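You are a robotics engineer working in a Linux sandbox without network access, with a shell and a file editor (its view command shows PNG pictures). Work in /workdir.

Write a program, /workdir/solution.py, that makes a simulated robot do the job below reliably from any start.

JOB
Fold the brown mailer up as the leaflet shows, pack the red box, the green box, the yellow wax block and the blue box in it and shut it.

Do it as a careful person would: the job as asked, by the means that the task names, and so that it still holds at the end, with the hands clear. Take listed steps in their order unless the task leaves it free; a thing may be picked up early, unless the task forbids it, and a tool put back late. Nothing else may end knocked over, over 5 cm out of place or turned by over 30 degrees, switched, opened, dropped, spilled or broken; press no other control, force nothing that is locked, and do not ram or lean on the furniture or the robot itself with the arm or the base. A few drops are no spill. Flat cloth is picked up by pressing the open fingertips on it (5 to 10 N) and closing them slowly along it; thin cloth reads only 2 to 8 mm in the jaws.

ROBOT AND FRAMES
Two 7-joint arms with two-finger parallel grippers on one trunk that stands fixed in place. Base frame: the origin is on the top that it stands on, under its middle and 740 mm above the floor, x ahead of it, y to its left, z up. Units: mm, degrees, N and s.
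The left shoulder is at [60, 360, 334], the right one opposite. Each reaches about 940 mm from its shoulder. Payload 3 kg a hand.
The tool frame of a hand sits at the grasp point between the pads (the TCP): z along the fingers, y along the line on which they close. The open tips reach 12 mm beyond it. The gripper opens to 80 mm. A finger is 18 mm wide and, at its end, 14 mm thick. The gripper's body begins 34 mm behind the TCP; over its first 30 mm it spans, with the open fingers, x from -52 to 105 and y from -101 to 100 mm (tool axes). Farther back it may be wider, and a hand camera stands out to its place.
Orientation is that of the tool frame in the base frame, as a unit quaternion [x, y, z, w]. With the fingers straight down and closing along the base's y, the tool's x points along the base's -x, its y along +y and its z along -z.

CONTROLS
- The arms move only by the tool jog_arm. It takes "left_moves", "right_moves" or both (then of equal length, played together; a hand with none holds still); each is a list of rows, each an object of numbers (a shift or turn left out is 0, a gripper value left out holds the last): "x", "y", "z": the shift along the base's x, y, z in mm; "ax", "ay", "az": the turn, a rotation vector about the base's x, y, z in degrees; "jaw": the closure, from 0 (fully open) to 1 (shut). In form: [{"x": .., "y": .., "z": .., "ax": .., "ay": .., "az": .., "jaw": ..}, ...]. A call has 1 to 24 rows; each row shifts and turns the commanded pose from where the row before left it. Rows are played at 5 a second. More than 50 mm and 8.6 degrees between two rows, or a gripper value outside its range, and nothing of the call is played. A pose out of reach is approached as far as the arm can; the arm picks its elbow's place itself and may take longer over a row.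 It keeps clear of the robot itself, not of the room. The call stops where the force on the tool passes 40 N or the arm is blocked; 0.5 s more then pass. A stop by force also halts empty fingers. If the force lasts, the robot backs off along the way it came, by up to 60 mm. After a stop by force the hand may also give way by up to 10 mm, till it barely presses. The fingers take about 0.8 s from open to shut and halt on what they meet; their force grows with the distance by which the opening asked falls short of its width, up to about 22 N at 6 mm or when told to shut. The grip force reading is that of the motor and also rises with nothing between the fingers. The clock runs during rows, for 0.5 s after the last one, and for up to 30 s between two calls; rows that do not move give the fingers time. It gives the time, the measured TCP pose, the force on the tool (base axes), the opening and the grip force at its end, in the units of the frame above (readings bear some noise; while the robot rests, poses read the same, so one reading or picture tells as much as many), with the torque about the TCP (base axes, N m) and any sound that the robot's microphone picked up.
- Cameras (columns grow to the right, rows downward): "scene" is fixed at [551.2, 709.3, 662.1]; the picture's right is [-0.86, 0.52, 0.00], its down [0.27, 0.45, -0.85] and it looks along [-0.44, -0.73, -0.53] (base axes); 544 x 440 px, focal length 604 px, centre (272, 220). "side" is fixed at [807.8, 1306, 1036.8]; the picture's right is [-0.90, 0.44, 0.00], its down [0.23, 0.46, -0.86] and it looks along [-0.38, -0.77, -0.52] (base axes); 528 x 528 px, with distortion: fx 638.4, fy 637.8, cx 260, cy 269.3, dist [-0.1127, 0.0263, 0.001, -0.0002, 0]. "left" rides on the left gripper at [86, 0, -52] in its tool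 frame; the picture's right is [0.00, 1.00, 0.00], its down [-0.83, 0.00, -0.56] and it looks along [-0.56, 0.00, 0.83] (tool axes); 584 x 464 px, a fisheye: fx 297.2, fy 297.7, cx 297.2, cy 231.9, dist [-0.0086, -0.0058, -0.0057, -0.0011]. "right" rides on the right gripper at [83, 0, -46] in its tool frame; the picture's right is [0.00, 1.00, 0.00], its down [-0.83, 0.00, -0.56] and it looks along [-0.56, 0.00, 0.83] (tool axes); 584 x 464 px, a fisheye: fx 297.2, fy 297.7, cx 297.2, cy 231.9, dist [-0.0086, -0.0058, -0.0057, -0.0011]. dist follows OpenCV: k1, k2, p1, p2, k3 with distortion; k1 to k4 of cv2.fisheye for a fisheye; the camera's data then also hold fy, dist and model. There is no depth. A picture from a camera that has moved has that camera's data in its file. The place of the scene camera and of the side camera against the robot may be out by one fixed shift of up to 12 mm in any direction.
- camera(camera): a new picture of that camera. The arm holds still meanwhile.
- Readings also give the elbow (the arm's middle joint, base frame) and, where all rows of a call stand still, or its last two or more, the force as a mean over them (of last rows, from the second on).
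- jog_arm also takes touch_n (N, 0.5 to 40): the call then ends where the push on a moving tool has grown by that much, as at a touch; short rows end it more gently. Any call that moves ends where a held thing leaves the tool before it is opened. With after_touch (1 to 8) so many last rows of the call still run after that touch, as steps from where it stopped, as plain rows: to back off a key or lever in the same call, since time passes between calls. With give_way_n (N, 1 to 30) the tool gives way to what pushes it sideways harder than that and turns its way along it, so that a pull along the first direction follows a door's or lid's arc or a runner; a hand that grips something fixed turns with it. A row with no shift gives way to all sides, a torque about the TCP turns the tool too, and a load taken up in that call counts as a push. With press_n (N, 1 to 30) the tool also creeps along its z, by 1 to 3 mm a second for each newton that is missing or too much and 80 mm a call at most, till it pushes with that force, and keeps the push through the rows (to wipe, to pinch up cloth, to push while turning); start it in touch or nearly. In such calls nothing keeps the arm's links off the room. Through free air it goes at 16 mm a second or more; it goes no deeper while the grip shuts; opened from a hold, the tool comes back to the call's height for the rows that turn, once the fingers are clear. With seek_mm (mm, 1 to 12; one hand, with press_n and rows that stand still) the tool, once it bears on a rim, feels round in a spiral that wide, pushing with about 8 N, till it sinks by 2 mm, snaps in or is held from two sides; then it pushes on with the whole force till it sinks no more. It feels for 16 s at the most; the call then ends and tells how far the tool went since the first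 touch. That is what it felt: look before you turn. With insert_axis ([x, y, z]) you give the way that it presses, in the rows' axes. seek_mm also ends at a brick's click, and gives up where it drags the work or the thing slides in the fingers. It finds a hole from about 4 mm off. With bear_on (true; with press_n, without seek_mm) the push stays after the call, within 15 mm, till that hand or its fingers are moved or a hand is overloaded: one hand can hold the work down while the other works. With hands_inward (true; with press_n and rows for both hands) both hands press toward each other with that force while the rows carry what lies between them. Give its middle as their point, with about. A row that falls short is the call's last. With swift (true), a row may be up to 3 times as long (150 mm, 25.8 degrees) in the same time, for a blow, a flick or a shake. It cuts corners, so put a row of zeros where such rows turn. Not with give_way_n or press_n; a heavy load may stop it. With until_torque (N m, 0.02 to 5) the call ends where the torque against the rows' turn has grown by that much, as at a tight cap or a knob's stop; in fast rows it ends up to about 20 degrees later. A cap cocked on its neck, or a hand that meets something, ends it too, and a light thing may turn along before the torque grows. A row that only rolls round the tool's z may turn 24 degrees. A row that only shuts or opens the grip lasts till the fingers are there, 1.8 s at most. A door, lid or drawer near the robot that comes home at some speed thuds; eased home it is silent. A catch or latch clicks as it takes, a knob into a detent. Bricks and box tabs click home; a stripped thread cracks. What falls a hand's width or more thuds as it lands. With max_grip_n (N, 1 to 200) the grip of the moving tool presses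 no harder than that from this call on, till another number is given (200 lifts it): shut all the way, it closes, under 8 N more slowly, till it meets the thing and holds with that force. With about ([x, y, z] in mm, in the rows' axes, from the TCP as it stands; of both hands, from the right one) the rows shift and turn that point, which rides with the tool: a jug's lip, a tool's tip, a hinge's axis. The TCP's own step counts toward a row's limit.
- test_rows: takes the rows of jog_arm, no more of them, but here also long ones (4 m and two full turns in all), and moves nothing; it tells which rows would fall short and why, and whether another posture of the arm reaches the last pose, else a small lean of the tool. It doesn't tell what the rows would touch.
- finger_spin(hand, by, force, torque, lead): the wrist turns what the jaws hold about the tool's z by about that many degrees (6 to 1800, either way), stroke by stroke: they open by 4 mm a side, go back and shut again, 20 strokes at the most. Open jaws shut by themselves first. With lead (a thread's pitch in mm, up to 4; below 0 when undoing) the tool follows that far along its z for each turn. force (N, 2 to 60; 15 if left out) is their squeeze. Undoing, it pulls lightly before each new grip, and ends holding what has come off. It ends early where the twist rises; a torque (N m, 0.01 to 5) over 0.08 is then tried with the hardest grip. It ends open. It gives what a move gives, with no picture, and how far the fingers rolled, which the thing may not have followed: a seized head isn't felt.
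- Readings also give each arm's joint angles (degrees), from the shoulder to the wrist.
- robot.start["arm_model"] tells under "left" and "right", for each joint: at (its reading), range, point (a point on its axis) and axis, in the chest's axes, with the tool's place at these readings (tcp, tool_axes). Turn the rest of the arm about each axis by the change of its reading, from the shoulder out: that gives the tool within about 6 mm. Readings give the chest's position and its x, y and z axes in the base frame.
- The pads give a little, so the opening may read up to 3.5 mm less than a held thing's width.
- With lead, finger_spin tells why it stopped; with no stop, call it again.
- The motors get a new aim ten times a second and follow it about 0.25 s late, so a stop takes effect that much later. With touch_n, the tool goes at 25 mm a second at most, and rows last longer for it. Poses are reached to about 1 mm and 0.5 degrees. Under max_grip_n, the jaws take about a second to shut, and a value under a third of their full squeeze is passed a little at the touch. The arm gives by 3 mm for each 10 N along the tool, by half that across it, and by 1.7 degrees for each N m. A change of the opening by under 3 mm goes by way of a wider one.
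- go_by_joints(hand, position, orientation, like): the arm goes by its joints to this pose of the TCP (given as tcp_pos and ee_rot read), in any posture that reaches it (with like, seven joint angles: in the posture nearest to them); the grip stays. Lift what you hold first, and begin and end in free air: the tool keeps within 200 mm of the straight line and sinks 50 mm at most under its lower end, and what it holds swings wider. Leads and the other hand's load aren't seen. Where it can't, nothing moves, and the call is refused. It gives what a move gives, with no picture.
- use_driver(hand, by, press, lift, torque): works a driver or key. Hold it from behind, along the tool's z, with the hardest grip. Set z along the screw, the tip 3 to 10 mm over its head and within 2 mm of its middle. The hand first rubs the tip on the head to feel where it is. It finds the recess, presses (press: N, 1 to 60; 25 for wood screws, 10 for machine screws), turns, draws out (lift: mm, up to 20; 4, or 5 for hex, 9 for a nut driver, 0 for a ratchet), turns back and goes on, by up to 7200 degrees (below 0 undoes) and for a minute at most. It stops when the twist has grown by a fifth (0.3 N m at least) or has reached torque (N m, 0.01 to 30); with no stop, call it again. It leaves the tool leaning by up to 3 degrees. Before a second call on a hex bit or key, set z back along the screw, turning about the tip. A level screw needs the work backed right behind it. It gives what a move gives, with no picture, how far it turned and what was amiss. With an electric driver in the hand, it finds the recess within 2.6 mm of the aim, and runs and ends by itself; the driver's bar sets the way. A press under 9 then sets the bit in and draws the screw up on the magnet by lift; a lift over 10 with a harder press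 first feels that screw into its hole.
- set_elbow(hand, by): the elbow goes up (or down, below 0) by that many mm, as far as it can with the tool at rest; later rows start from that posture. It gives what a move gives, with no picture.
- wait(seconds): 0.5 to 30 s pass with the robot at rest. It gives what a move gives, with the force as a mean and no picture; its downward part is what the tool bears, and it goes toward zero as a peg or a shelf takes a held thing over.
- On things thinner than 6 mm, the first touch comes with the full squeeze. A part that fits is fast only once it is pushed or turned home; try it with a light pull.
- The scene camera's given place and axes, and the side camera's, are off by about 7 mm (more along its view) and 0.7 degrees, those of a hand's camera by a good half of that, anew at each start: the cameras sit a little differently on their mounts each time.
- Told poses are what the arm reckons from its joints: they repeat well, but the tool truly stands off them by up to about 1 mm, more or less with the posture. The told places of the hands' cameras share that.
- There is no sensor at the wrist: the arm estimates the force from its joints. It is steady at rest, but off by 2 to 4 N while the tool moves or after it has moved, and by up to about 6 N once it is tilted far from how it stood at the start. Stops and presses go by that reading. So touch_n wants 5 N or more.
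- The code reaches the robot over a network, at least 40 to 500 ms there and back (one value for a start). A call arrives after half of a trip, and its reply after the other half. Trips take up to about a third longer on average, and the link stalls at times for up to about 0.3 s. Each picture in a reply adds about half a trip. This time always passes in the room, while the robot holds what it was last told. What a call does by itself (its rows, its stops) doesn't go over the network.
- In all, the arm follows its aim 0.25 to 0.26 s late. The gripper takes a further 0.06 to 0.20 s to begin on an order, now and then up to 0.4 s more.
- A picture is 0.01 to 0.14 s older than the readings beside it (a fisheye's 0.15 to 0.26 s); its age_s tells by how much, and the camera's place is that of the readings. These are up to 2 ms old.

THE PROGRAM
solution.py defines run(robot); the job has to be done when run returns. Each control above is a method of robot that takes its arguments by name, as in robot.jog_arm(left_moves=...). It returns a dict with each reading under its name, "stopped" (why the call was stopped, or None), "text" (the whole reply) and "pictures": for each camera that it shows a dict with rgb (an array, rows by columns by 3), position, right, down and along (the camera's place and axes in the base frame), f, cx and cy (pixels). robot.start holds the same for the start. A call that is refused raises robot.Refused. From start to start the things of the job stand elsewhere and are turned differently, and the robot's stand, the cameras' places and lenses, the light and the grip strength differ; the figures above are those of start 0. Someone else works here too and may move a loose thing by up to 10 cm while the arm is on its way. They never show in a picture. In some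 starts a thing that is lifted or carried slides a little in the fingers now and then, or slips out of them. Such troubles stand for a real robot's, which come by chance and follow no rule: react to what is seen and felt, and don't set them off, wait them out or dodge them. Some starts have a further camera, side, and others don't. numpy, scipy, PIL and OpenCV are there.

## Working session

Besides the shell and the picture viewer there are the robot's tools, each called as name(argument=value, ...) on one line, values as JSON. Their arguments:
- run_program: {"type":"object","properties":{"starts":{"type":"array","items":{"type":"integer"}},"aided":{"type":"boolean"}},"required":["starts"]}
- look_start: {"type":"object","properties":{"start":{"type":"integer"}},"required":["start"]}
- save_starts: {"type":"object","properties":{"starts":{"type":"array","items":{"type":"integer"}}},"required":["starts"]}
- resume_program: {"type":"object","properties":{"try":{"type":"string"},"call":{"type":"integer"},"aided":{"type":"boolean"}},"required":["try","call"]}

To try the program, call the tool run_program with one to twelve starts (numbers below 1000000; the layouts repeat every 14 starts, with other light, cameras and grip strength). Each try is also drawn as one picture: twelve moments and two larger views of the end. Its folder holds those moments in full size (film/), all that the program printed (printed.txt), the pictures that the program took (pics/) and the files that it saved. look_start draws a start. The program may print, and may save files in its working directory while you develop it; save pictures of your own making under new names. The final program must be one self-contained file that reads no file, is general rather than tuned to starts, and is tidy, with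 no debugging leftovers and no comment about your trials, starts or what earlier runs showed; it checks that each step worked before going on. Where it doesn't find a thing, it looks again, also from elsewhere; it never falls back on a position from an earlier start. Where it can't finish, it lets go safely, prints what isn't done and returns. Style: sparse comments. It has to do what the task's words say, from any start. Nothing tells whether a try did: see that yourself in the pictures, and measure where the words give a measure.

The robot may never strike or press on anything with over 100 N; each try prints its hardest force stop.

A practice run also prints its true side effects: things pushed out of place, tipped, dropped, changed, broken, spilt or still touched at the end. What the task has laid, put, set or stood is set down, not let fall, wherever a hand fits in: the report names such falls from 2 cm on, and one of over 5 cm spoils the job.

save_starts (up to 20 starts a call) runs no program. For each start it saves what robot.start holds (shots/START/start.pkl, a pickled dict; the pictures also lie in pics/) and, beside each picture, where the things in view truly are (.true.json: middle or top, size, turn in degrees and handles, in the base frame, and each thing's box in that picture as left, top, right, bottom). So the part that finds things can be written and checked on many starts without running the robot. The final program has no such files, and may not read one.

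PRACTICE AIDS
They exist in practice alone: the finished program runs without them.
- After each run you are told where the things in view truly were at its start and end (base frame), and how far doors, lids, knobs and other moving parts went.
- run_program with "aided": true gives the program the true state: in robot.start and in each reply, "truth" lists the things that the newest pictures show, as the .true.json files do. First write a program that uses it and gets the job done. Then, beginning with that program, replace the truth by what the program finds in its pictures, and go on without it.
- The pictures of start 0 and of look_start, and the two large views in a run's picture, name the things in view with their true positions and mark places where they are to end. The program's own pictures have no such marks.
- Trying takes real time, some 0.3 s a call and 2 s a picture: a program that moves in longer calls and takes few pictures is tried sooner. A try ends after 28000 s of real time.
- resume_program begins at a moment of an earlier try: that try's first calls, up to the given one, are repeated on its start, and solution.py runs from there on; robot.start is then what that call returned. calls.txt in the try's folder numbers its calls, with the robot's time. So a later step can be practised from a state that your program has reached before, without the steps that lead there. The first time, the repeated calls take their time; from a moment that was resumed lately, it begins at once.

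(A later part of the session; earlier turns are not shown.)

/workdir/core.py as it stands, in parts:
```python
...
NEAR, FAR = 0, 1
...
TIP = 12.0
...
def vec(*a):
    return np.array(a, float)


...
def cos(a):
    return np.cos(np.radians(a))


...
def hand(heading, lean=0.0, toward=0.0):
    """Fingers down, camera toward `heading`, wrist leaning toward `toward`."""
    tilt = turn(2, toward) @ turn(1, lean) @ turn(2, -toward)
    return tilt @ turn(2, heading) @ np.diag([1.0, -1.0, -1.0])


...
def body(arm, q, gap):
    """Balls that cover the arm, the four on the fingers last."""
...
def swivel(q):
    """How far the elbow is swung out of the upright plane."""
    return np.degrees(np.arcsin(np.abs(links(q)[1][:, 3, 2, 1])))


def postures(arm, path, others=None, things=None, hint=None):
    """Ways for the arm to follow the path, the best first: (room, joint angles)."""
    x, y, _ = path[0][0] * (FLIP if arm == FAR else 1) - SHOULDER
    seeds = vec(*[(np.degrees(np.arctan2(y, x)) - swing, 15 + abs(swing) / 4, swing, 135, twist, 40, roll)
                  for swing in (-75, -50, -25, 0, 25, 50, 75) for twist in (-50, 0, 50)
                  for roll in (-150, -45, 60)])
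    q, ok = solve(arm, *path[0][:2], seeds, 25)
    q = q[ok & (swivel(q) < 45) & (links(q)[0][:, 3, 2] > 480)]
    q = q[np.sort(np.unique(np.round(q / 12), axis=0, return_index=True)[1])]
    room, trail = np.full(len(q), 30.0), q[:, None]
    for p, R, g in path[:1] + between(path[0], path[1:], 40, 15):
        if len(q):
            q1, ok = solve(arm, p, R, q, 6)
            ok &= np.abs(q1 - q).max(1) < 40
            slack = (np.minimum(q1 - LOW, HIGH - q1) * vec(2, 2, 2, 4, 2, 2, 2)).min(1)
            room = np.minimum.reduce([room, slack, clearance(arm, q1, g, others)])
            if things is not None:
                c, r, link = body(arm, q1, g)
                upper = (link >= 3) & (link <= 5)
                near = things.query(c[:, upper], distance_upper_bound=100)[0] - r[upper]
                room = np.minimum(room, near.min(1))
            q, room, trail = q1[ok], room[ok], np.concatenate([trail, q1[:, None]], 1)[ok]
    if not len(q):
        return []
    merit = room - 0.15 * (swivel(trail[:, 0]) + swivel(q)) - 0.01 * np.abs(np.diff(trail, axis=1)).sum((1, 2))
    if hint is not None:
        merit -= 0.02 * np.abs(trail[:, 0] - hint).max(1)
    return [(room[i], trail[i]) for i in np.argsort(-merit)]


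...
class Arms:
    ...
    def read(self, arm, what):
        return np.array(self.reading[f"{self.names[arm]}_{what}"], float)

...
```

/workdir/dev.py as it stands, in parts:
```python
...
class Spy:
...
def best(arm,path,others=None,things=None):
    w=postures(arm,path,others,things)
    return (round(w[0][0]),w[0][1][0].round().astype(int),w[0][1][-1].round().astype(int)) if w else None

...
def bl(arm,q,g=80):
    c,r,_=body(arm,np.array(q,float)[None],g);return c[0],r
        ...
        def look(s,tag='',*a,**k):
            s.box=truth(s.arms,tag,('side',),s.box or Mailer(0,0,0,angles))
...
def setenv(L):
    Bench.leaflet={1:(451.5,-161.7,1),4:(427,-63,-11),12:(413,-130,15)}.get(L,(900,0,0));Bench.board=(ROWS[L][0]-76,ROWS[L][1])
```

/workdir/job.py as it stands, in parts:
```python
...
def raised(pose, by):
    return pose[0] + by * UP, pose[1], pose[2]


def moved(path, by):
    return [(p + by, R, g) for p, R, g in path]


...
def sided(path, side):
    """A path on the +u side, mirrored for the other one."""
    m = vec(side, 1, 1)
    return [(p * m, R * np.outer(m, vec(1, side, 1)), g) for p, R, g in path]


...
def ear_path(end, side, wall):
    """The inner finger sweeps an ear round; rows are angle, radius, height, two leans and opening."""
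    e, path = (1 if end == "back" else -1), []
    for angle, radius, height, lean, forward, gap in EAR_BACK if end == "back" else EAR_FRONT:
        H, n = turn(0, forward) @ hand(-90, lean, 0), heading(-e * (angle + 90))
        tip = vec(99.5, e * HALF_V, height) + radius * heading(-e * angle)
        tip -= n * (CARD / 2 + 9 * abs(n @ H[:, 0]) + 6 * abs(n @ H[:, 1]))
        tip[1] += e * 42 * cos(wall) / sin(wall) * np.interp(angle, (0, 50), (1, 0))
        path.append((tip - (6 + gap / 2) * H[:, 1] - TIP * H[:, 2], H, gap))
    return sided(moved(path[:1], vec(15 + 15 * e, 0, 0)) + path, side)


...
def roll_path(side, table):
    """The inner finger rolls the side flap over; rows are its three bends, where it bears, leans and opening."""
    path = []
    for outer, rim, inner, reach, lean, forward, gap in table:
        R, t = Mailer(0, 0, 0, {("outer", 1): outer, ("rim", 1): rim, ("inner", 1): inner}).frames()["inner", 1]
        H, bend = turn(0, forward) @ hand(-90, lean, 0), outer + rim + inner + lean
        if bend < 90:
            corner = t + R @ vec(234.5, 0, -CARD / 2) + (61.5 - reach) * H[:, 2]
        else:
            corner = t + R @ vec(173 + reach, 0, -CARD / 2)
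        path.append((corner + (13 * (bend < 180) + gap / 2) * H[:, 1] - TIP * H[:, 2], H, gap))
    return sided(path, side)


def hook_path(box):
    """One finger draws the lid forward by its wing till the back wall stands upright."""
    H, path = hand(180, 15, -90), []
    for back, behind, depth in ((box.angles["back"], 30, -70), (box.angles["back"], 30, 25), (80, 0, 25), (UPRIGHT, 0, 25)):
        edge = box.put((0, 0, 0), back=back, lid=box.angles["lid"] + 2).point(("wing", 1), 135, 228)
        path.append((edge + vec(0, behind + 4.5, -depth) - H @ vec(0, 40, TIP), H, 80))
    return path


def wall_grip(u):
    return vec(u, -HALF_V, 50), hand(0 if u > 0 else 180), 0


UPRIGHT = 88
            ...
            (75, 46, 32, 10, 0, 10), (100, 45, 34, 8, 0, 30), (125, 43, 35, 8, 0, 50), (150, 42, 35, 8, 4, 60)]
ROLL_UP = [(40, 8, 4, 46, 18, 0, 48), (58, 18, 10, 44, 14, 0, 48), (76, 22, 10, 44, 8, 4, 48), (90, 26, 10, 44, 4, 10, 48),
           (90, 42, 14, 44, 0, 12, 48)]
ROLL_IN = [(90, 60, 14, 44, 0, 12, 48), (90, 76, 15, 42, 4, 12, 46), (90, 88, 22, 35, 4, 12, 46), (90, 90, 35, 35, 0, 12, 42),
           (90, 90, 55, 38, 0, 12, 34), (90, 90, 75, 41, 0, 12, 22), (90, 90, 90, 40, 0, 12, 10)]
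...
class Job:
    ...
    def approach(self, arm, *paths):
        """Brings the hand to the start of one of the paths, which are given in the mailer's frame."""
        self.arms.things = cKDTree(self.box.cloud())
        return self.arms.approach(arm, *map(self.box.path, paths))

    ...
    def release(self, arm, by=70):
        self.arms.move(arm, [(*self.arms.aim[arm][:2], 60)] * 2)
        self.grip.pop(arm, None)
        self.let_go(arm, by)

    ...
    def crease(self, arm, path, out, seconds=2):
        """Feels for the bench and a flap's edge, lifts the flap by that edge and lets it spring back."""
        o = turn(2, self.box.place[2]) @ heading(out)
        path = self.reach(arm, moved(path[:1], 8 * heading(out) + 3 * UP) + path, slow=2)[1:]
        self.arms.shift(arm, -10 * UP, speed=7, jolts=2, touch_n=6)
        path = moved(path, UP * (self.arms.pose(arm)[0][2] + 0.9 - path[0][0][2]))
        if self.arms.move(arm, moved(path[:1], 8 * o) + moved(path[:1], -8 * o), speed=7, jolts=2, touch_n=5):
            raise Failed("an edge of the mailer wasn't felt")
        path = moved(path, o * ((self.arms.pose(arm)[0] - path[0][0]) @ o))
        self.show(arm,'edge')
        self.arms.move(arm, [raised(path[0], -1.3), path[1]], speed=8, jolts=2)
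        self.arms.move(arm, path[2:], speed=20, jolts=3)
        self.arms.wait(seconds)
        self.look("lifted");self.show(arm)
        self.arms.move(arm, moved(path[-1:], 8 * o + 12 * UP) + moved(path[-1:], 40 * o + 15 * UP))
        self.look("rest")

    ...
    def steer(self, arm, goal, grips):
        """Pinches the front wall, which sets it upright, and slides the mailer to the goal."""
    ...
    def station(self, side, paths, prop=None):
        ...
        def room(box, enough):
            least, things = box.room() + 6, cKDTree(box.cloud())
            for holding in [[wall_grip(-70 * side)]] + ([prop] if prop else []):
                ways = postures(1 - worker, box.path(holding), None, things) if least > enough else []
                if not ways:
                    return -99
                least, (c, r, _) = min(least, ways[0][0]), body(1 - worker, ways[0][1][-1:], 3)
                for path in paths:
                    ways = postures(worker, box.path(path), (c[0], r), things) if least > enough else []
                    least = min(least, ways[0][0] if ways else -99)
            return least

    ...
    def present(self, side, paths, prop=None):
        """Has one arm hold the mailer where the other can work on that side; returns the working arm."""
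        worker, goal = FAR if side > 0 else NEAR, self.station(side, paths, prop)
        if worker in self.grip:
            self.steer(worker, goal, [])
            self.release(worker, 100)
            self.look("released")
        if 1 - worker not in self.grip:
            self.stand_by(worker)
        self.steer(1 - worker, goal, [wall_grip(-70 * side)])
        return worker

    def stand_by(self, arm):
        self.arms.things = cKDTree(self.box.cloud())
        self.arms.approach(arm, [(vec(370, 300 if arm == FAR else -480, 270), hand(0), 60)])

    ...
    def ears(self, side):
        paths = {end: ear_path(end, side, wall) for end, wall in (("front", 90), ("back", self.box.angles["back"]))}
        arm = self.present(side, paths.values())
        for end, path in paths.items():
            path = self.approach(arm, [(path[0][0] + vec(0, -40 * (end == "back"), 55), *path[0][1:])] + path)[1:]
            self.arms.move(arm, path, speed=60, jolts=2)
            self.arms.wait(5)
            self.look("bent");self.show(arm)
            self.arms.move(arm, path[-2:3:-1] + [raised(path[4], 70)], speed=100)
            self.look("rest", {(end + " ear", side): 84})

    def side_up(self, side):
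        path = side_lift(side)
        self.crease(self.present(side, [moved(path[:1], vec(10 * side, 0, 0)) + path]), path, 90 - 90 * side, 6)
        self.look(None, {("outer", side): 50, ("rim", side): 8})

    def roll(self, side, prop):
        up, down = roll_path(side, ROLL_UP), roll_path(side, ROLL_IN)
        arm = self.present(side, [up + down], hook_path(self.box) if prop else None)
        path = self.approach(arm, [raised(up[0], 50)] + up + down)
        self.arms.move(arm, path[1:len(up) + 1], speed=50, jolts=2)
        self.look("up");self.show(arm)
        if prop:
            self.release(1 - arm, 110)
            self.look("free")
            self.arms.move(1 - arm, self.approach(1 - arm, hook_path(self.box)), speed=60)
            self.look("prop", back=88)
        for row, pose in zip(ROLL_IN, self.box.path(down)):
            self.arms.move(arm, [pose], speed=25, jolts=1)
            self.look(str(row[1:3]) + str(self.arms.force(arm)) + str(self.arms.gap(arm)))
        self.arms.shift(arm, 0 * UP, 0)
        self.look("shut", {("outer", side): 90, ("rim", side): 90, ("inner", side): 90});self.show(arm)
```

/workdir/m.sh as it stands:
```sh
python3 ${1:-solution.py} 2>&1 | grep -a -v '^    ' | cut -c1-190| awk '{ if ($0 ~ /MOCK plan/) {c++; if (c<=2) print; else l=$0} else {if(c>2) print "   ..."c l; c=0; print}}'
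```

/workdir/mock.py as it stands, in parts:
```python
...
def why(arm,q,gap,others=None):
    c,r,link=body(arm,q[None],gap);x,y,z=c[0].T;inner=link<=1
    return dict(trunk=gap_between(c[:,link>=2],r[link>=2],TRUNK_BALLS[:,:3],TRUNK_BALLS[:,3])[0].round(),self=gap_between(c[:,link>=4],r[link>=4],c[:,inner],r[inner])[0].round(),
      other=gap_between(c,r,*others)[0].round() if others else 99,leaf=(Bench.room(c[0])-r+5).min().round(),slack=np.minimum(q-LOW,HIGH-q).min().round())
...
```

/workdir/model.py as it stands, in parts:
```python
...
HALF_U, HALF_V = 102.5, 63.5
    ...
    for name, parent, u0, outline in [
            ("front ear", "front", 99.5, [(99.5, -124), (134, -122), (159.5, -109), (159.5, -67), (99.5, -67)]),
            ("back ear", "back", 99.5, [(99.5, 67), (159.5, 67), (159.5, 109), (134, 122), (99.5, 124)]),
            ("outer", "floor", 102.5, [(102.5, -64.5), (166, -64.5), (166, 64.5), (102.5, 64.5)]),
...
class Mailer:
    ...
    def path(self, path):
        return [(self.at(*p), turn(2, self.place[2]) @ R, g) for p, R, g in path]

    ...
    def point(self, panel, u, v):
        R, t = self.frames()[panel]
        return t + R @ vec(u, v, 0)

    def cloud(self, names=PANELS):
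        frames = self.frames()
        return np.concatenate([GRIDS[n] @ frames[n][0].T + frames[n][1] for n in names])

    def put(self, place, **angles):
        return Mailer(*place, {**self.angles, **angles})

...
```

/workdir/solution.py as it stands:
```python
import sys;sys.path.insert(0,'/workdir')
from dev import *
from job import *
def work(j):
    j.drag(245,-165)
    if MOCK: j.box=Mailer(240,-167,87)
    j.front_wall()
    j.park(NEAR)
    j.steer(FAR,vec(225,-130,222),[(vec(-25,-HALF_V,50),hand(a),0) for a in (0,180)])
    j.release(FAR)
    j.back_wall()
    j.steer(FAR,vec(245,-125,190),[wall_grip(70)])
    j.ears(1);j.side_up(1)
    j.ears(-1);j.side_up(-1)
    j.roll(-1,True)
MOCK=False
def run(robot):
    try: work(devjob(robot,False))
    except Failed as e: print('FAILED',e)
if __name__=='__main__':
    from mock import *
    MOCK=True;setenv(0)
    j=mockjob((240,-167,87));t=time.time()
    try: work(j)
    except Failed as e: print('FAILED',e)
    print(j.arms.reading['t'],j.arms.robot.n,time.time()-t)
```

```bash
cd /workdir && cat > t.py <<'E'
from mock import *
from job import *
setenv(0)
M=Mailer(270,-175,100,dict(front=90,back=70,lid=-12));T=cKDTree(M.cloud())
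g=wall_grip(-70)
for r,t in postures(NEAR,M.path([raised(g,60),g]),None,T)[:12]:
    c,rr,link=body(NEAR,t[-1:],3)
    print(round(r),t[0].round(),t[-1].round(),swivel(t[-1:]).round(),{k:int(v) for k,v in why(NEAR,t[-1],3).items()},(T.query(c[0])[0]-rr)[(link>=3)&(link<=5)].min().round())
E
python3 t.py
```

```text
30 [ 138.   32.  -97.  167.   64.   36. -119.] [ 105.   24.  -62.  162.   76.   22. -129.] [21.] {'trunk': 110, 'self': 103, 'other': 99, 'leaf': 193, 'slack': 12} 87.0
8 [ 25.  -9.  -1. 172.  -0.  17. -76.] [ 25.   7.  -0. 170.   1.   3. -76.] [0.] {'trunk': 110, 'self': 103, 'other': 99, 'leaf': 128, 'slack': 4} 87.0
11 [ 53. -11. -35. 171. -20.  18. -63.] [ 49.   9. -16. 168.  32.   4. -99.] [2.] {'trunk': 110, 'self': 113, 'other': 99, 'leaf': 141, 'slack': 6} 87.0
8 [ 32.  -9. -10. 172.  -5.  17. -73.] [ 31.   8.  -4. 170.  10.   3. -83.] [0.] {'trunk': 110, 'self': 104, 'other': 99, 'leaf': 132, 'slack': 4} 87.0
10 [ -2. -10.  32. 171.  18.  18. -88.] [  1.   8.  14. 168. -30.   4. -54.] [2.] {'trunk': 100, 'self': 67, 'other': 99, 'leaf': 110, 'slack': 6} 80.0
10 [ 50. -10. -31. 171. -17.  18. -64.] [ 47.   8. -14. 168.  30.   4. -97.] [2.] {'trunk': 110, 'self': 111, 'other': 99, 'leaf': 140, 'slack': 6} 87.0
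10 [ -1. -10.  30. 172.  17.  18. -87.] [  2.   8.  14. 168. -29.   4. -55.] [2.] {'trunk': 101, 'self': 69, 'other': 99, 'leaf': 111, 'slack': 6} 80.0
10 [ 47. -10. -28. 172. -15.  18. -66.] [ 44.   8. -12. 169.  28.   4. -95.] [2.] {'trunk': 110, 'self': 110, 'other': 99, 'leaf': 139, 'slack': 5} 87.0
10 [  2. -10.  26. 172.  15.  18. -86.] [  5.   8.  12. 169. -26.   4. -57.] [2.] {'trunk': 103, 'self': 74, 'other': 99, 'leaf': 113, 'slack': 5} 81.0
9 [ 45. -10. -25. 172. -14.  18. -67.] [ 42.   8. -11. 169.  25.   4. -94.] [2.] {'trunk': 110, 'self': 109, 'other': 99, 'leaf': 137, 'slack': 5} 87.0
6 [-94.  23. 103. 168. -54.  28. -39.] [-35.  14.  43. 164. -61.  11. -32.] [9.] {'trunk': 91, 'self': 25, 'other': 99, 'leaf': 92, 'slack': 10} 84.0
3 [-93.  24. 102. 168. -55.  29. -39.] [-39.  15.  46. 164. -63.  12. -31.] [11.] {'trunk': 91, 'self': 22, 'other': 99, 'leaf': 94, 'slack': 10} 85.0
```

```bash
cd /workdir && python3 - <<'E'
s=open('core.py').read()
s=s.replace("q = q[ok & (swivel(q) < 45) &","q = q[ok & (np.abs(q[:, 2]) < 65) & (swivel(q) < 45) &")
s=s.replace("vec(2, 2, 2, 4, 2, 2, 2)","vec(2, 2, 2, 6, 2, 2, 2)")
open('core.py','w').write(s)
s=open('job.py').read()
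s=s.replace("for holding in [[wall_grip(-70 * side)]] +","for holding in [[raised(wall_grip(-70 * side), 70), wall_grip(-70 * side)]] +")
open('job.py','w').write(s)
E
export OMP_NUM_THREADS=1; ./m.sh | tail -n +16
```

```text
  MOCK plan F [165. -75.  50.] room 3 [103  15 -20 138  11  28 116] [ 89  19 -10 146  12  15  77] 10 {'trunk': (3, 7), 'slack': (3, 0)}
  MOCK tight 61 F 2 12 [165.  -74.6  50. ] [ 89.  19. -10. 146.  12.  15.  78.]
station 1 (np.float64(15.162031905209332), array([ 300., -175.,  100.])) 7
  MOCK plan F [370. 300. 270.] room 30 [  10  -39    1  164    0   55 -169] [  10  -39    1  164    0   55 -169] 2 {}
  MOCK plan N [ 375. -233.   50.] room 30 [ 22  -5   0 167   0  18 -78] [ 22  10   0 165   0   5 -78] 8 {}
   ...3  MOCK plan F [307. -62.  42.] room 30 [  48   12    2  145   -1   23 -120] [  58   24    2  138   -2   18 -109] 11 {}
#72  F t 202.6 [110.5 -26.5  42. ] err [-0.  0.  0.] F [0. 0. 0.] q [  58   24    2  138   -2   18 -109] gap 60.0
  MOCK plan F [251. -76.  42.] room 15 [  75    7   -6  155   89   21 -183] [  88   24  -15  140   53   14 -147] 12 {'other': (17, 11), 'leaf': (15, 3)}
#77  F t 219.8 [106.5  31.5  42.1] err [-0.1 -0.1  0.2] F [0. 0. 0.] q [  89   25  -17  140   54   14 -148] gap 60.0
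station 1 (np.float64(14.661565136376282), array([ 285., -190.,  106.])) 13
  MOCK plan F [291. -89. 141.] room 14 [  54   -3    3  165    1   18 -197] [  56   11    6  136   -2   32 -190] 16 {'other': (14, 15)}
#84 edge F t 232.8 [246.8 -34.   11.6] err [0. 0. 0.] F [0. 0. 0.] q [  57   20    0  160   -5    0 -192] gap 2.0
#89  F t 254.6 [ 96.4 -34.  140.4] err [-0.  0.  0.] F [0. 0. 0.] q [  57   11    6  137   -2   32 -190] gap 2.0
station -1 (np.float64(13.945235357712818), array([250., -90., 125.])) 3
  MOCK tight 91 N -21 7 [ 342.2 -110.9   50. ] [ 35.  13.   5. 159.  -7.   9. -78.]
  MOCK tight 92 N -20 15 [ 342.  -110.9   50. ] [ 35.  13.   5. 159.  -7.   9. -78.]
  MOCK tight 93 N -36 13 [ 342.  -110.9  150. ] [ 32.  -8.  11. 160.   3.  28. -86.]
  MOCK plan N [ 370. -480.  270.] room 30 [   2  -38  -24  161  -18   55 -187] [   2  -38  -24  161  -18   55 -187] 2 {}
  MOCK plan F [262.   4.  50.] room 30 [ 58   4   3 155   0  22   6] [ 58  15   2 153  -2  12   7] 8 {}
   ...3  MOCK plan N [ 335. -165.   42.] room 30 [  31    6   -4  155    1   19 -189] [  39   11   -2  165    6    3 -184] 11 {}
#101  N t 285.6 [-110.4  -26.4   42. ] err [-0.1 -0.  -0. ] F [0. 0. 0.] q [  38   11   -2  165    6    3 -184] gap 60.0
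  MOCK plan N [ 277.2 -301.8   28.8] none
FAILED the right arm finds no free way
288.0 102 5.811779737472534
```

```bash
cd /workdir && python3 - <<'E'
s=open('job.py').read()
s=s.replace('''    return sided(moved(path[:1], vec(15 + 15 * e, 0, 0)) + path, side)''','''    lead = [vec(22, -25, 45), vec(22, 0, 0)] if end == "back" else [vec(0, 0, 50)]
    return sided([moved(path, by)[0] for by in lead] + path, side)''')
s=s.replace('''            path = self.approach(arm, [(path[0][0] + vec(0, -40 * (end == "back"), 55), *path[0][1:])] + path)[1:]''','''            path = self.approach(arm, path)''')
s=s.replace("path[-2:3:-1] + [raised(path[4], 70)]","[path[-2], path[-3], path[-4], raised(path[-4], 70)]")
s=s.replace('''        if worker in self.grip:
            self.steer(worker, goal, [])
            self.release(worker, 100)
            self.look("released")
        if 1 - worker not in self.grip:
            self.stand_by(worker)
        self.steer(1 - worker, goal, [wall_grip(-70 * side)])
        return worker''','''        if worker in self.grip:
            self.stand_by(1 - worker)
            self.steer(worker, goal, [])
            self.release(worker, 100)
            self.look("released")
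        if 1 - worker not in self.grip or np.abs(goal - self.box.place).max() > 1:
            self.stand_by(worker)
            self.steer(1 - worker, goal, [wall_grip(-70 * side)])
        return worker''')
s=s.replace("self.crease(self.present(side, [moved(path[:1], vec(10 * side, 0, 0)) + path]), path,","lead = moved(path[:1], vec(10 * side, 0, 60)) + moved(path[:1], vec(10 * side, 0, 0))\n        self.crease(self.present(side, [lead + path]), path,")
s=s.replace("+ path, slow=2)[1:]","+ path, 57, 2)[1:]")
s=s.replace("arm = self.present(side, [up + down],","arm = self.present(side, [[raised(up[0], 50)] + up + down],")
open('job.py','w').write(s)
s=open('solution.py').read()
s=s.replace("j.steer(FAR,vec(245,-125,190),[wall_grip(70)])","j.steer(FAR,vec(245,-125,190),[(vec(u,-HALF_V,50),hand(a),0) for u in (-25,) for a in (0,180)])")
open('solution.py','w').write(s)
E
export OMP_NUM_THREADS=1; ./m.sh | tail -n +15
```

```text
  MOCK plan N [ 360. -580.  300.] room 30 [-40 -29   3 153   2  57 -38] [-40 -29   3 153   2  57 -38] 2 {}
  MOCK plan F [259. -58.  50.] room 30 [114  12 -40 147  18  25 101] [ 92  23 -23 142  28  19  55] 10 {}
station 1 (np.float64(16.649579289379446), array([ 300., -175.,  100.])) 7
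  MOCK plan N [ 370. -480.  270.] room 30 [   2  -38  -24  161  -18   55 -187] [   2  -38  -24  161  -18   55 -187] 2 {}
  MOCK plan F [370. 300. 270.] room 30 [  10  -39    1  164    0   55 -169] [  10  -39    1  164    0   55 -169] 2 {}
   ...4  MOCK plan F [307. -62.  42.] room 30 [  50   13   -1  145    0   22 -121] [  60   24    0  138    0   18 -110] 10 {}
#74  F t 205.0 [110.5 -26.5  42. ] err [-0.  0.  0.] F [0. 0. 0.] q [  60   24    0  138    0   18 -110] gap 60.0
  MOCK plan F [251. -76.  42.] room 17 [  74   10   -3  153   94   20 -185] [  87   24  -14  140   52   14 -146] 12 {'other': (17, 11), 'leaf': (17, 3)}
#79  F t 222.0 [106.4  31.5  42.1] err [-0.1 -0.1  0.2] F [0. 0. 0.] q [  88   25  -16  140   53   14 -147] gap 60.0
station 1 (np.float64(14.66155824473745), array([ 285., -190.,  106.])) 13
  MOCK plan F [370. 300. 270.] room 30 [  10  -39    1  164    0   55 -169] [  10  -39    1  164    0   55 -169] 2 {}
  MOCK plan F [291. -89. 141.] room 14 [  56    5    2  164   -1   11 -196] [  59   11    4  136   -1   32 -190] 15 {'other': (14, 14)}
#89 edge F t 240.2 [246.8 -34.   11.6] err [0. 0. 0.] F [0. 0. 0.] q [  57   20    0  160   -2    0 -194] gap 2.0
#94  F t 262.0 [ 96.4 -34.  140.4] err [-0.  0.  0.] F [0. 0. 0.] q [  59   11    4  137   -1   32 -190] gap 2.0
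station -1 (np.float64(14.784219035050626), array([265., -90., 137.])) 52
  MOCK plan F [370. 300. 270.] room 30 [  10  -39    1  164    0   55 -169] [  10  -39    1  164    0   55 -169] 2 {}
  MOCK plan N [ 370. -480.  270.] room 30 [   2  -38  -24  161  -18   55 -187] [   2  -38  -24  161  -18   55 -187] 2 {}
   ...4  MOCK plan N [ 364. -146.   42.] room 30 [  12   12   16  147   -9   22 -192] [  22   14    9  159  -18    7 -179] 10 {}
#108  N t 297.0 [-110.4  -26.4   42. ] err [-0.1 -0.   0. ] F [0. 0. 0.] q [  22   14    9  159  -17    7 -179] gap 60.0
  MOCK plan N [ 321. -186.   42.] room 15 [ -55   16   64  156  -12   44 -202] [ -26   16   46  164  -30   13 -177] 12 {}
  MOCK route 2 0.0 [46.5 22.9]
#114  N t 317.0 [-106.5   31.6   41.9] err [-0.1 -0.1  0. ] F [0. 0. 0.] q [ -26   16   46  164  -30   13 -177] gap 60.0
station -1 (np.float64(14.664850747112666), array([265., -90., 137.])) 0
  MOCK plan N [ 358. -130.  141.] room 15 [ 16  13   0 150   0  17  59] [ 30  -7   9 161   2  26  79] 15 {'other': (15, 14)}
  MOCK route 2 0.1 [38.4 34.7]
#122 edge N t 332.4 [-246.8  -34.    11.6] err [0. 0. 0.] F [0. 0. 0.] q [ 17  24   0 148   0   8  60] gap 2.0
#127  N t 354.2 [-96.4 -33.9 140.3] err [-0.  -0.1 -0. ] F [0. 0. 0.] q [ 29  -6   9 161   2  26  79] gap 2.0
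station -1 (-20, None) 693
FAILED there is no room to work on the mailer's side
355.6 128 37.703219413757324
```

```bash
cd /workdir && cat > t.py <<'E'
from mock import *
from job import *
setenv(0)
up={'front':90,'back':70,'lid':-12,('outer',1):50,('outer',-1):50,('front ear',1):84,('back ear',1):84,('front ear',-1):84,('back ear',-1):84}
def rep(arm,path,others,T):
    w=postures(arm,path,others,T)
    if not w: return print('none')
    r,t=w[0];ws=[why(arm,q,40,others) for q in t];m={k:(int(min(x[k] for x in ws)),int(np.argmin([x[k] for x in ws]))) for k in ws[0]}
    print('NF'[arm],round(r),t[0].round(),t[-1].round(),{k:v for k,v in m.items() if v[0]<25},len(t));return bl(arm,t[-1],3)
for pl in ((265,-90,137),(250,-90,125),(250,-80,150),(280,-90,115)):
    M=Mailer(*pl,up);T=cKDTree(M.cloud());print(pl,M.room())
    path=M.path(roll_path(-1,ROLL_UP+ROLL_IN))
    o=rep(FAR,M.path([wall_grip(70)]),None,T);rep(NEAR,path,o,T)
    o=rep(FAR,M.path(hook_path(M)),None,T);rep(NEAR,path,o,T)
print([p[0] for p in hook_path(M)])
E
python3 t.py
```

```text
(265, -90, 137) 27.03450644166167
F 30 [ 60.  15.   1. 153.  -1.  11.  19.] [ 60.  15.   1. 153.  -1.  11.  19.] {'slack': (21, 0)} 2
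none
F -19 [  90.  -10.   -4.  151.   21.   30. -154.] [  89.   -4.   -8.  159.   38.   19. -177.] {'trunk': (-19, 3), 'slack': (15, 7)} 8
none
(250, -90, 125) 20.042885536659306
F 30 [ 65.  15.  -3. 153.   5.  12.   2.] [ 65.  15.  -3. 153.   5.  12.   2.] {'slack': (21, 0)} 2
none
F -31 [  84.  -15.    3.  156.   25.   34. -168.] [  83.   -7.   -4.  162.   36.   23. -190.] {'trunk': (-31, 4), 'slack': (12, 7)} 8
none
(250, -80, 150) 8.880822935131341
F 30 [ 64.  13.   1. 157.  -1.   9.  36.] [ 64.  13.   1. 157.  -1.   9.  36.] {'slack': (17, 0)} 2
none
F -24 [ 106.   -5.  -18.  147.   14.   26. -134.] [ 105.   -2.  -18.  158.   36.   13. -159.] {'trunk': (-24, 2), 'slack': (16, 7)} 8
none
(280, -90, 115) 37.675446969523584
F 30 [ 58.  18.  -2. 148.   3.  14. -12.] [ 58.  18.  -2. 148.   3.  14. -12.] {} 2
none
F 13 [  86.  -19.   -7.  159.   20.   38. -181.] [  86.   -7.  -17.  161.   28.   28. -202.] {'trunk': (13, 4), 'slack': (7, 7)} 8
none
[array([135. , 128.6, 219.8]), array([135. , 128.6, 124.8]), array([135. ,  71.9, 135.2]), array([135. ,  49.6, 140. ])]
```

```bash
cd /workdir && python3 - <<'E'
s=open('job.py').read()
a=s.index("    H, path = hand(180, 15, -90), []");b=s.index("def wall_grip")
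s=s[:a]+'''    H, path, now = hand(180, 30, -90), [], box.angles["back"]
    for back, behind, above in ((now, 22, 70), (now, 22, 0), (80, 0, 0), (UPRIGHT, 0, 0)):
        edge = box.put((0, 0, 0), back=back, lid=box.angles["lid"] + 2).point(("wing", 1), 126, 231)
        path.append((edge + vec(9, behind + 3, above) - H @ vec(0, 40, TIP - 24), H, 80))
    return path


'''+s[b:]
open('job.py','w').write(s)
E
cat >> t.py <<'E'
for p in roll_path(-1,ROLL_UP+ROLL_IN): print(p[0],np.linalg.det(p[1]).round(),best(NEAR,Mailer(265,-90,137).path([p])))
E
python3 t.py
```

```text
(265, -90, 137) 27.03450644166167
F 30 [ 60.  15.   1. 153.  -1.  11.  19.] [ 60.  15.   1. 153.  -1.  11.  19.] {'slack': (21, 0)} 2
none
F 7 [  41.   17.   31.  127. -141.  -29.   -6.] [  22.   23.   39.  136. -139.  -23.  -23.] {'slack': (4, 0)} 7
none
(250, -90, 125) 20.042885536659306
F 30 [ 65.  15.  -3. 153.   5.  12.   2.] [ 65.  15.  -3. 153.   5.  12.   2.] {'slack': (21, 0)} 2
none
F 2 [  28.   18.   45.  131. -148.  -32.  -12.] [  17.   26.   44.  135. -152.  -27.  -22.] {'trunk': (22, 3), 'slack': (1, 0)} 7
none
(250, -80, 150) 8.880822935131341
F 30 [ 64.  13.   1. 157.  -1.   9.  36.] [ 64.  13.   1. 157.  -1.   9.  36.] {'slack': (17, 0)} 2
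none
F 16 [  60.   15.   14.  126. -134.  -25.    3.] [  20.   21.   44.  141. -125.  -14.  -23.] {'slack': (8, 0)} 7
none
(280, -90, 115) 37.675446969523584
F 30 [ 58.  18.  -2. 148.   3.  14. -12.] [ 58.  18.  -2. 148.   3.  14. -12.] {} 2
none
F 0 [ 131.  -25.  -59.  162.   18.   28. -187.] [ 138.  -18.  -77.  161.   27.   28. -208.] {'trunk': (24, 3), 'slack': (0, 3)} 7
none
[array([135. , 133.7, 190.8]), array([135. , 133.7, 120.8]), array([135. ,  84.5, 131.3]), array([135. ,  61.8, 136.3])]
[-158.6   -0.   103.2] 1.0 None
[-109.4   -0.   126.5] 1.0 (15, array([  89,  -14,  -63,  164,    2,   28, -202]), array([  89,  -14,  -63,  164,    2,   28, -202]))
[-69.7  -1.2 129.3] 1.0 (30, array([  66,   -9,  -29,  164,    6,   30, -194]), array([  66,   -9,  -29,  164,    6,   30, -194]))
[-38.7  -2.5 122.1] 1.0 (30, array([  47,   -5,   -2,  160,    6,   35, -187]), array([  47,   -5,   -2,  160,    6,   35, -187]))
[-25.2  -2.5 107.8] 1.0 (30, array([  45,   -2,    4,  159,    1,   34, -179]), array([  45,   -2,    4,  159,    1,   34, -179]))
[-17.6  -2.5  93.8] 1.0 (30, array([  46,    1,    4,  159,    1,   32, -178]), array([  46,    1,    4,  159,    1,   32, -178]))
[-31.6  -2.8  80.7] 1.0 (30, array([  47,    4,    0,  159,    8,   30, -187]), array([  47,    4,    0,  159,    8,   30, -187]))
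[-40.   -2.8  68. ] 1.0 (30, array([  46,    7,    0,  158,    8,   27, -189]), array([  46,    7,    0,  158,    8,   27, -189]))
[-45.   -2.5  57.9] 1.0 (30, array([  46,    9,   -1,  158,   -1,   25, -181]), array([  46,    9,   -1,  158,   -1,   25, -181]))
[-55.5  -2.5  46.5] 1.0 (30, array([  40,   11,    3,  158,   -4,   23, -180]), array([  40,   11,    3,  158,   -4,   23, -180]))
[-72.4  -2.5  37.5] 1.0 (30, array([  39,   13,    2,  157,   -5,   22, -182]), array([  39,   13,    2,  157,   -5,   22, -182]))
[-89.   -2.5  36.7] 1.0 (30, array([  36,   14,    2,  157,   -7,   22, -183]), array([  36,   14,    2,  157,   -7,   22, -183]))
```

```bash
cd /workdir && python3 - <<'E'
s=open('job.py').read()
s=s.replace("corner + (13 * (bend < 180) + gap / 2) * H[:, 1]","corner - (13 * (bend < 180) + gap / 2) * H[:, 1]")
a=s.index("def hook_path");b=s.index("def wall_grip")
s=s[:a]+'''def hook_path(box, camera, lean):
    """One finger draws the lid forward by its wing till the back wall stands upright."""
    H, path, now = hand(camera, lean, -90), [], box.angles["back"]
    for back, behind, above in ((now, 22, 70), (now, 22, 0), (80, 0, 0), (UPRIGHT, 0, 0)):
        edge = box.put((0, 0, 0), back=back, lid=box.angles["lid"] + 2).point(("wing", 1), 126, 231)
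        path.append((edge + vec(9, behind + 3, above) - H @ vec(0, -40 * cos(camera), TIP - 24), H, 80))
    return path


'''+s[b:]
open('job.py','w').write(s)
E
cat > t.py <<'E'
from mock import *
from job import *
import sys
up={'front':90,'back':70,'lid':-12,('outer',1):50,('outer',-1):50,('front ear',1):84,('back ear',1):84,('front ear',-1):84,('back ear',-1):84}
def rep(arm,path,others,T):
    w=postures(arm,path,others,T)
    if not w: return -99,None
    r,t=w[0];return round(r),bl(arm,t[-1],3)
for L in map(int,sys.argv[1:]):
  setenv(L);res=[]
  import itertools
  for pl in itertools.product((230,255,280,305),(-120,-90,-60,-30),(90,100,110,120,135,150,170)):
    M=Mailer(*pl,up);T=cKDTree(M.cloud())
    if M.room()<2: continue
    path=M.path(roll_path(-1,ROLL_UP+ROLL_IN));path=[raised(path[0],50)]+path
    a,o=rep(FAR,M.path([wall_grip(70)]),None,T);b,_=rep(NEAR,path[:6],o,T)
    if min(a,b)<0: continue
    r=[]
    for c,l in ((0,15),(180,15),(180,28)):
        h,o=rep(FAR,M.path(hook_path(M,c,l)),None,T);r.append((h,rep(NEAR,path,o,T)[0] if h>0 else 0))
    res.append((min(a,b,max(min(x) for x in r)),pl,round(M.room()),a,b,r))
  res.sort(reverse=True);print(L,len(res));[print('  ',*r) for r in res[:7]]
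E
export OMP_NUM_THREADS=1; python3 t.py 0 1 > a.txt & python3 t.py 4 12 > b.txt; wait; cat a.txt b.txt
```

```text
0 7
   12 (280, -30, 110) 2 30 12 [(23, 12), (11, 8), (10, 12)]
   9 (280, -60, 110) 20 30 9 [(11, 9), (10, 6), (11, 9)]
   6 (280, -30, 150) 14 30 6 [(-13, 0), (-11, 0), (17, 6)]
   3 (280, -30, 170) 12 30 3 [(11, 3), (11, 3), (21, 3)]
   3 (280, -90, 110) 38 30 3 [(15, 3), (15, 3), (15, 3)]
   0 (305, -30, 135) 5 30 0 [(30, 0), (27, 0), (2, 0)]
   0 (305, -30, 100) 8 30 0 [(30, 0), (18, 0), (10, 0)]
1 2
   9 (280, -60, 110) 8 30 9 [(11, 9), (10, 6), (11, 9)]
   3 (280, -90, 110) 26 30 3 [(15, 3), (15, 3), (15, 3)]
4 4
   12 (280, -30, 110) 14 30 12 [(23, 12), (11, 8), (10, 12)]
   9 (280, -60, 110) 32 30 9 [(11, 9), (10, 6), (11, 9)]
   3 (280, -90, 110) 27 30 3 [(15, 3), (15, 3), (15, 3)]
   0 (305, -30, 100) 20 30 0 [(30, 0), (18, 0), (10, 0)]
12 2
   9 (280, -60, 110) 6 22 9 [(11, 9), (10, 6), (11, 9)]
   3 (280, -90, 110) 22 28 3 [(15, 3), (15, 3), (15, 3)]
```

```bash
cd /workdir && python3 - <<'E'
s=open('job.py').read()
a=s.index("ROLL_UP =");b=s.index("ROLL_IN =")
s=s[:a]+'''ROLL_UP = [(42, 6, 2, 56, 0, 8, 48), (58, 14, 8, 48, 0, 8, 48), (76, 18, 10, 45, 0, 8, 48), (90, 26, 10, 44, 0, 10, 48),
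           (90, 42, 14, 44, 0, 12, 48)]
'''+s[b:]
open('job.py','w').write(s)
E
sed -i 's/raised(path\[0\],50)/raised(path[0],35)/' t.py
export OMP_NUM_THREADS=1; python3 t.py 0 1 > a.txt & python3 t.py 4 12 > b.txt; wait; cat a.txt b.txt
```

```text
0 63
   21 (305, -30, 135) 5 30 21 [(30, 30), (27, 30), (2, 30)]
   21 (305, -30, 110) 4 30 21 [(29, 30), (18, 30), (23, 30)]
   21 (305, -30, 100) 8 30 21 [(30, 30), (18, 30), (10, 30)]
   21 (305, -60, 120) 15 30 21 [(30, 30), (30, 30), (18, 30)]
   21 (305, -60, 110) 18 30 21 [(30, 30), (30, 30), (14, 30)]
   21 (305, -60, 100) 20 30 21 [(30, 26), (30, 26), (-99, 0)]
   21 (305, -90, 135) 8 30 21 [(22, 24), (22, 24), (3, 8)]
1 39
   21 (305, -60, 120) 8 30 21 [(30, 27), (30, 27), (18, 27)]
   21 (305, -60, 110) 8 30 21 [(30, 30), (30, 30), (14, 30)]
   21 (305, -60, 100) 14 30 21 [(30, 26), (30, 26), (-99, 0)]
   21 (305, -90, 120) 15 30 21 [(30, 27), (30, 25), (-99, 0)]
   21 (305, -90, 110) 18 30 21 [(30, 30), (30, 30), (-99, 0)]
   21 (305, -120, 120) 15 30 21 [(30, 22), (26, 20), (-99, 0)]
   21 (305, -120, 110) 18 30 21 [(30, 30), (11, 28), (-99, 0)]
4 33
   21 (305, -30, 100) 20 30 21 [(30, 24), (18, 24), (10, 24)]
   21 (280, -30, 110) 14 30 21 [(23, 27), (11, 27), (10, 27)]
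   20 (305, -60, 100) 20 30 21 [(30, 20), (30, 20), (-99, 0)]
   18 (280, -30, 100) 18 30 21 [(30, 18), (10, 18), (13, 18)]
   15 (305, -90, 100) 17 30 19 [(30, 15), (30, 15), (-99, 0)]
   15 (280, -90, 110) 27 30 18 [(15, 18), (15, 18), (15, 18)]
   13 (280, -60, 100) 33 30 15 [(30, 13), (30, 10), (10, 10)]
12 29
   20 (280, -120, 110) 39 30 20 [(24, 20), (24, 20), (-99, 0)]
   16 (280, -120, 120) 33 30 21 [(16, 28), (10, 20), (-99, 0)]
   15 (305, -120, 110) 18 15 21 [(30, 21), (11, 21), (-99, 0)]
   15 (280, -90, 110) 22 28 21 [(15, 30), (15, 30), (15, 30)]
   13 (280, -60, 120) 7 30 21 [(12, 17), (12, 17), (13, 17)]
   13 (280, -90, 120) 25 30 21 [(13, 23), (13, 23), (-99, 0)]
   12 (280, -60, 100) 8 12 15 [(30, 13), (30, 10), (10, 10)]
```

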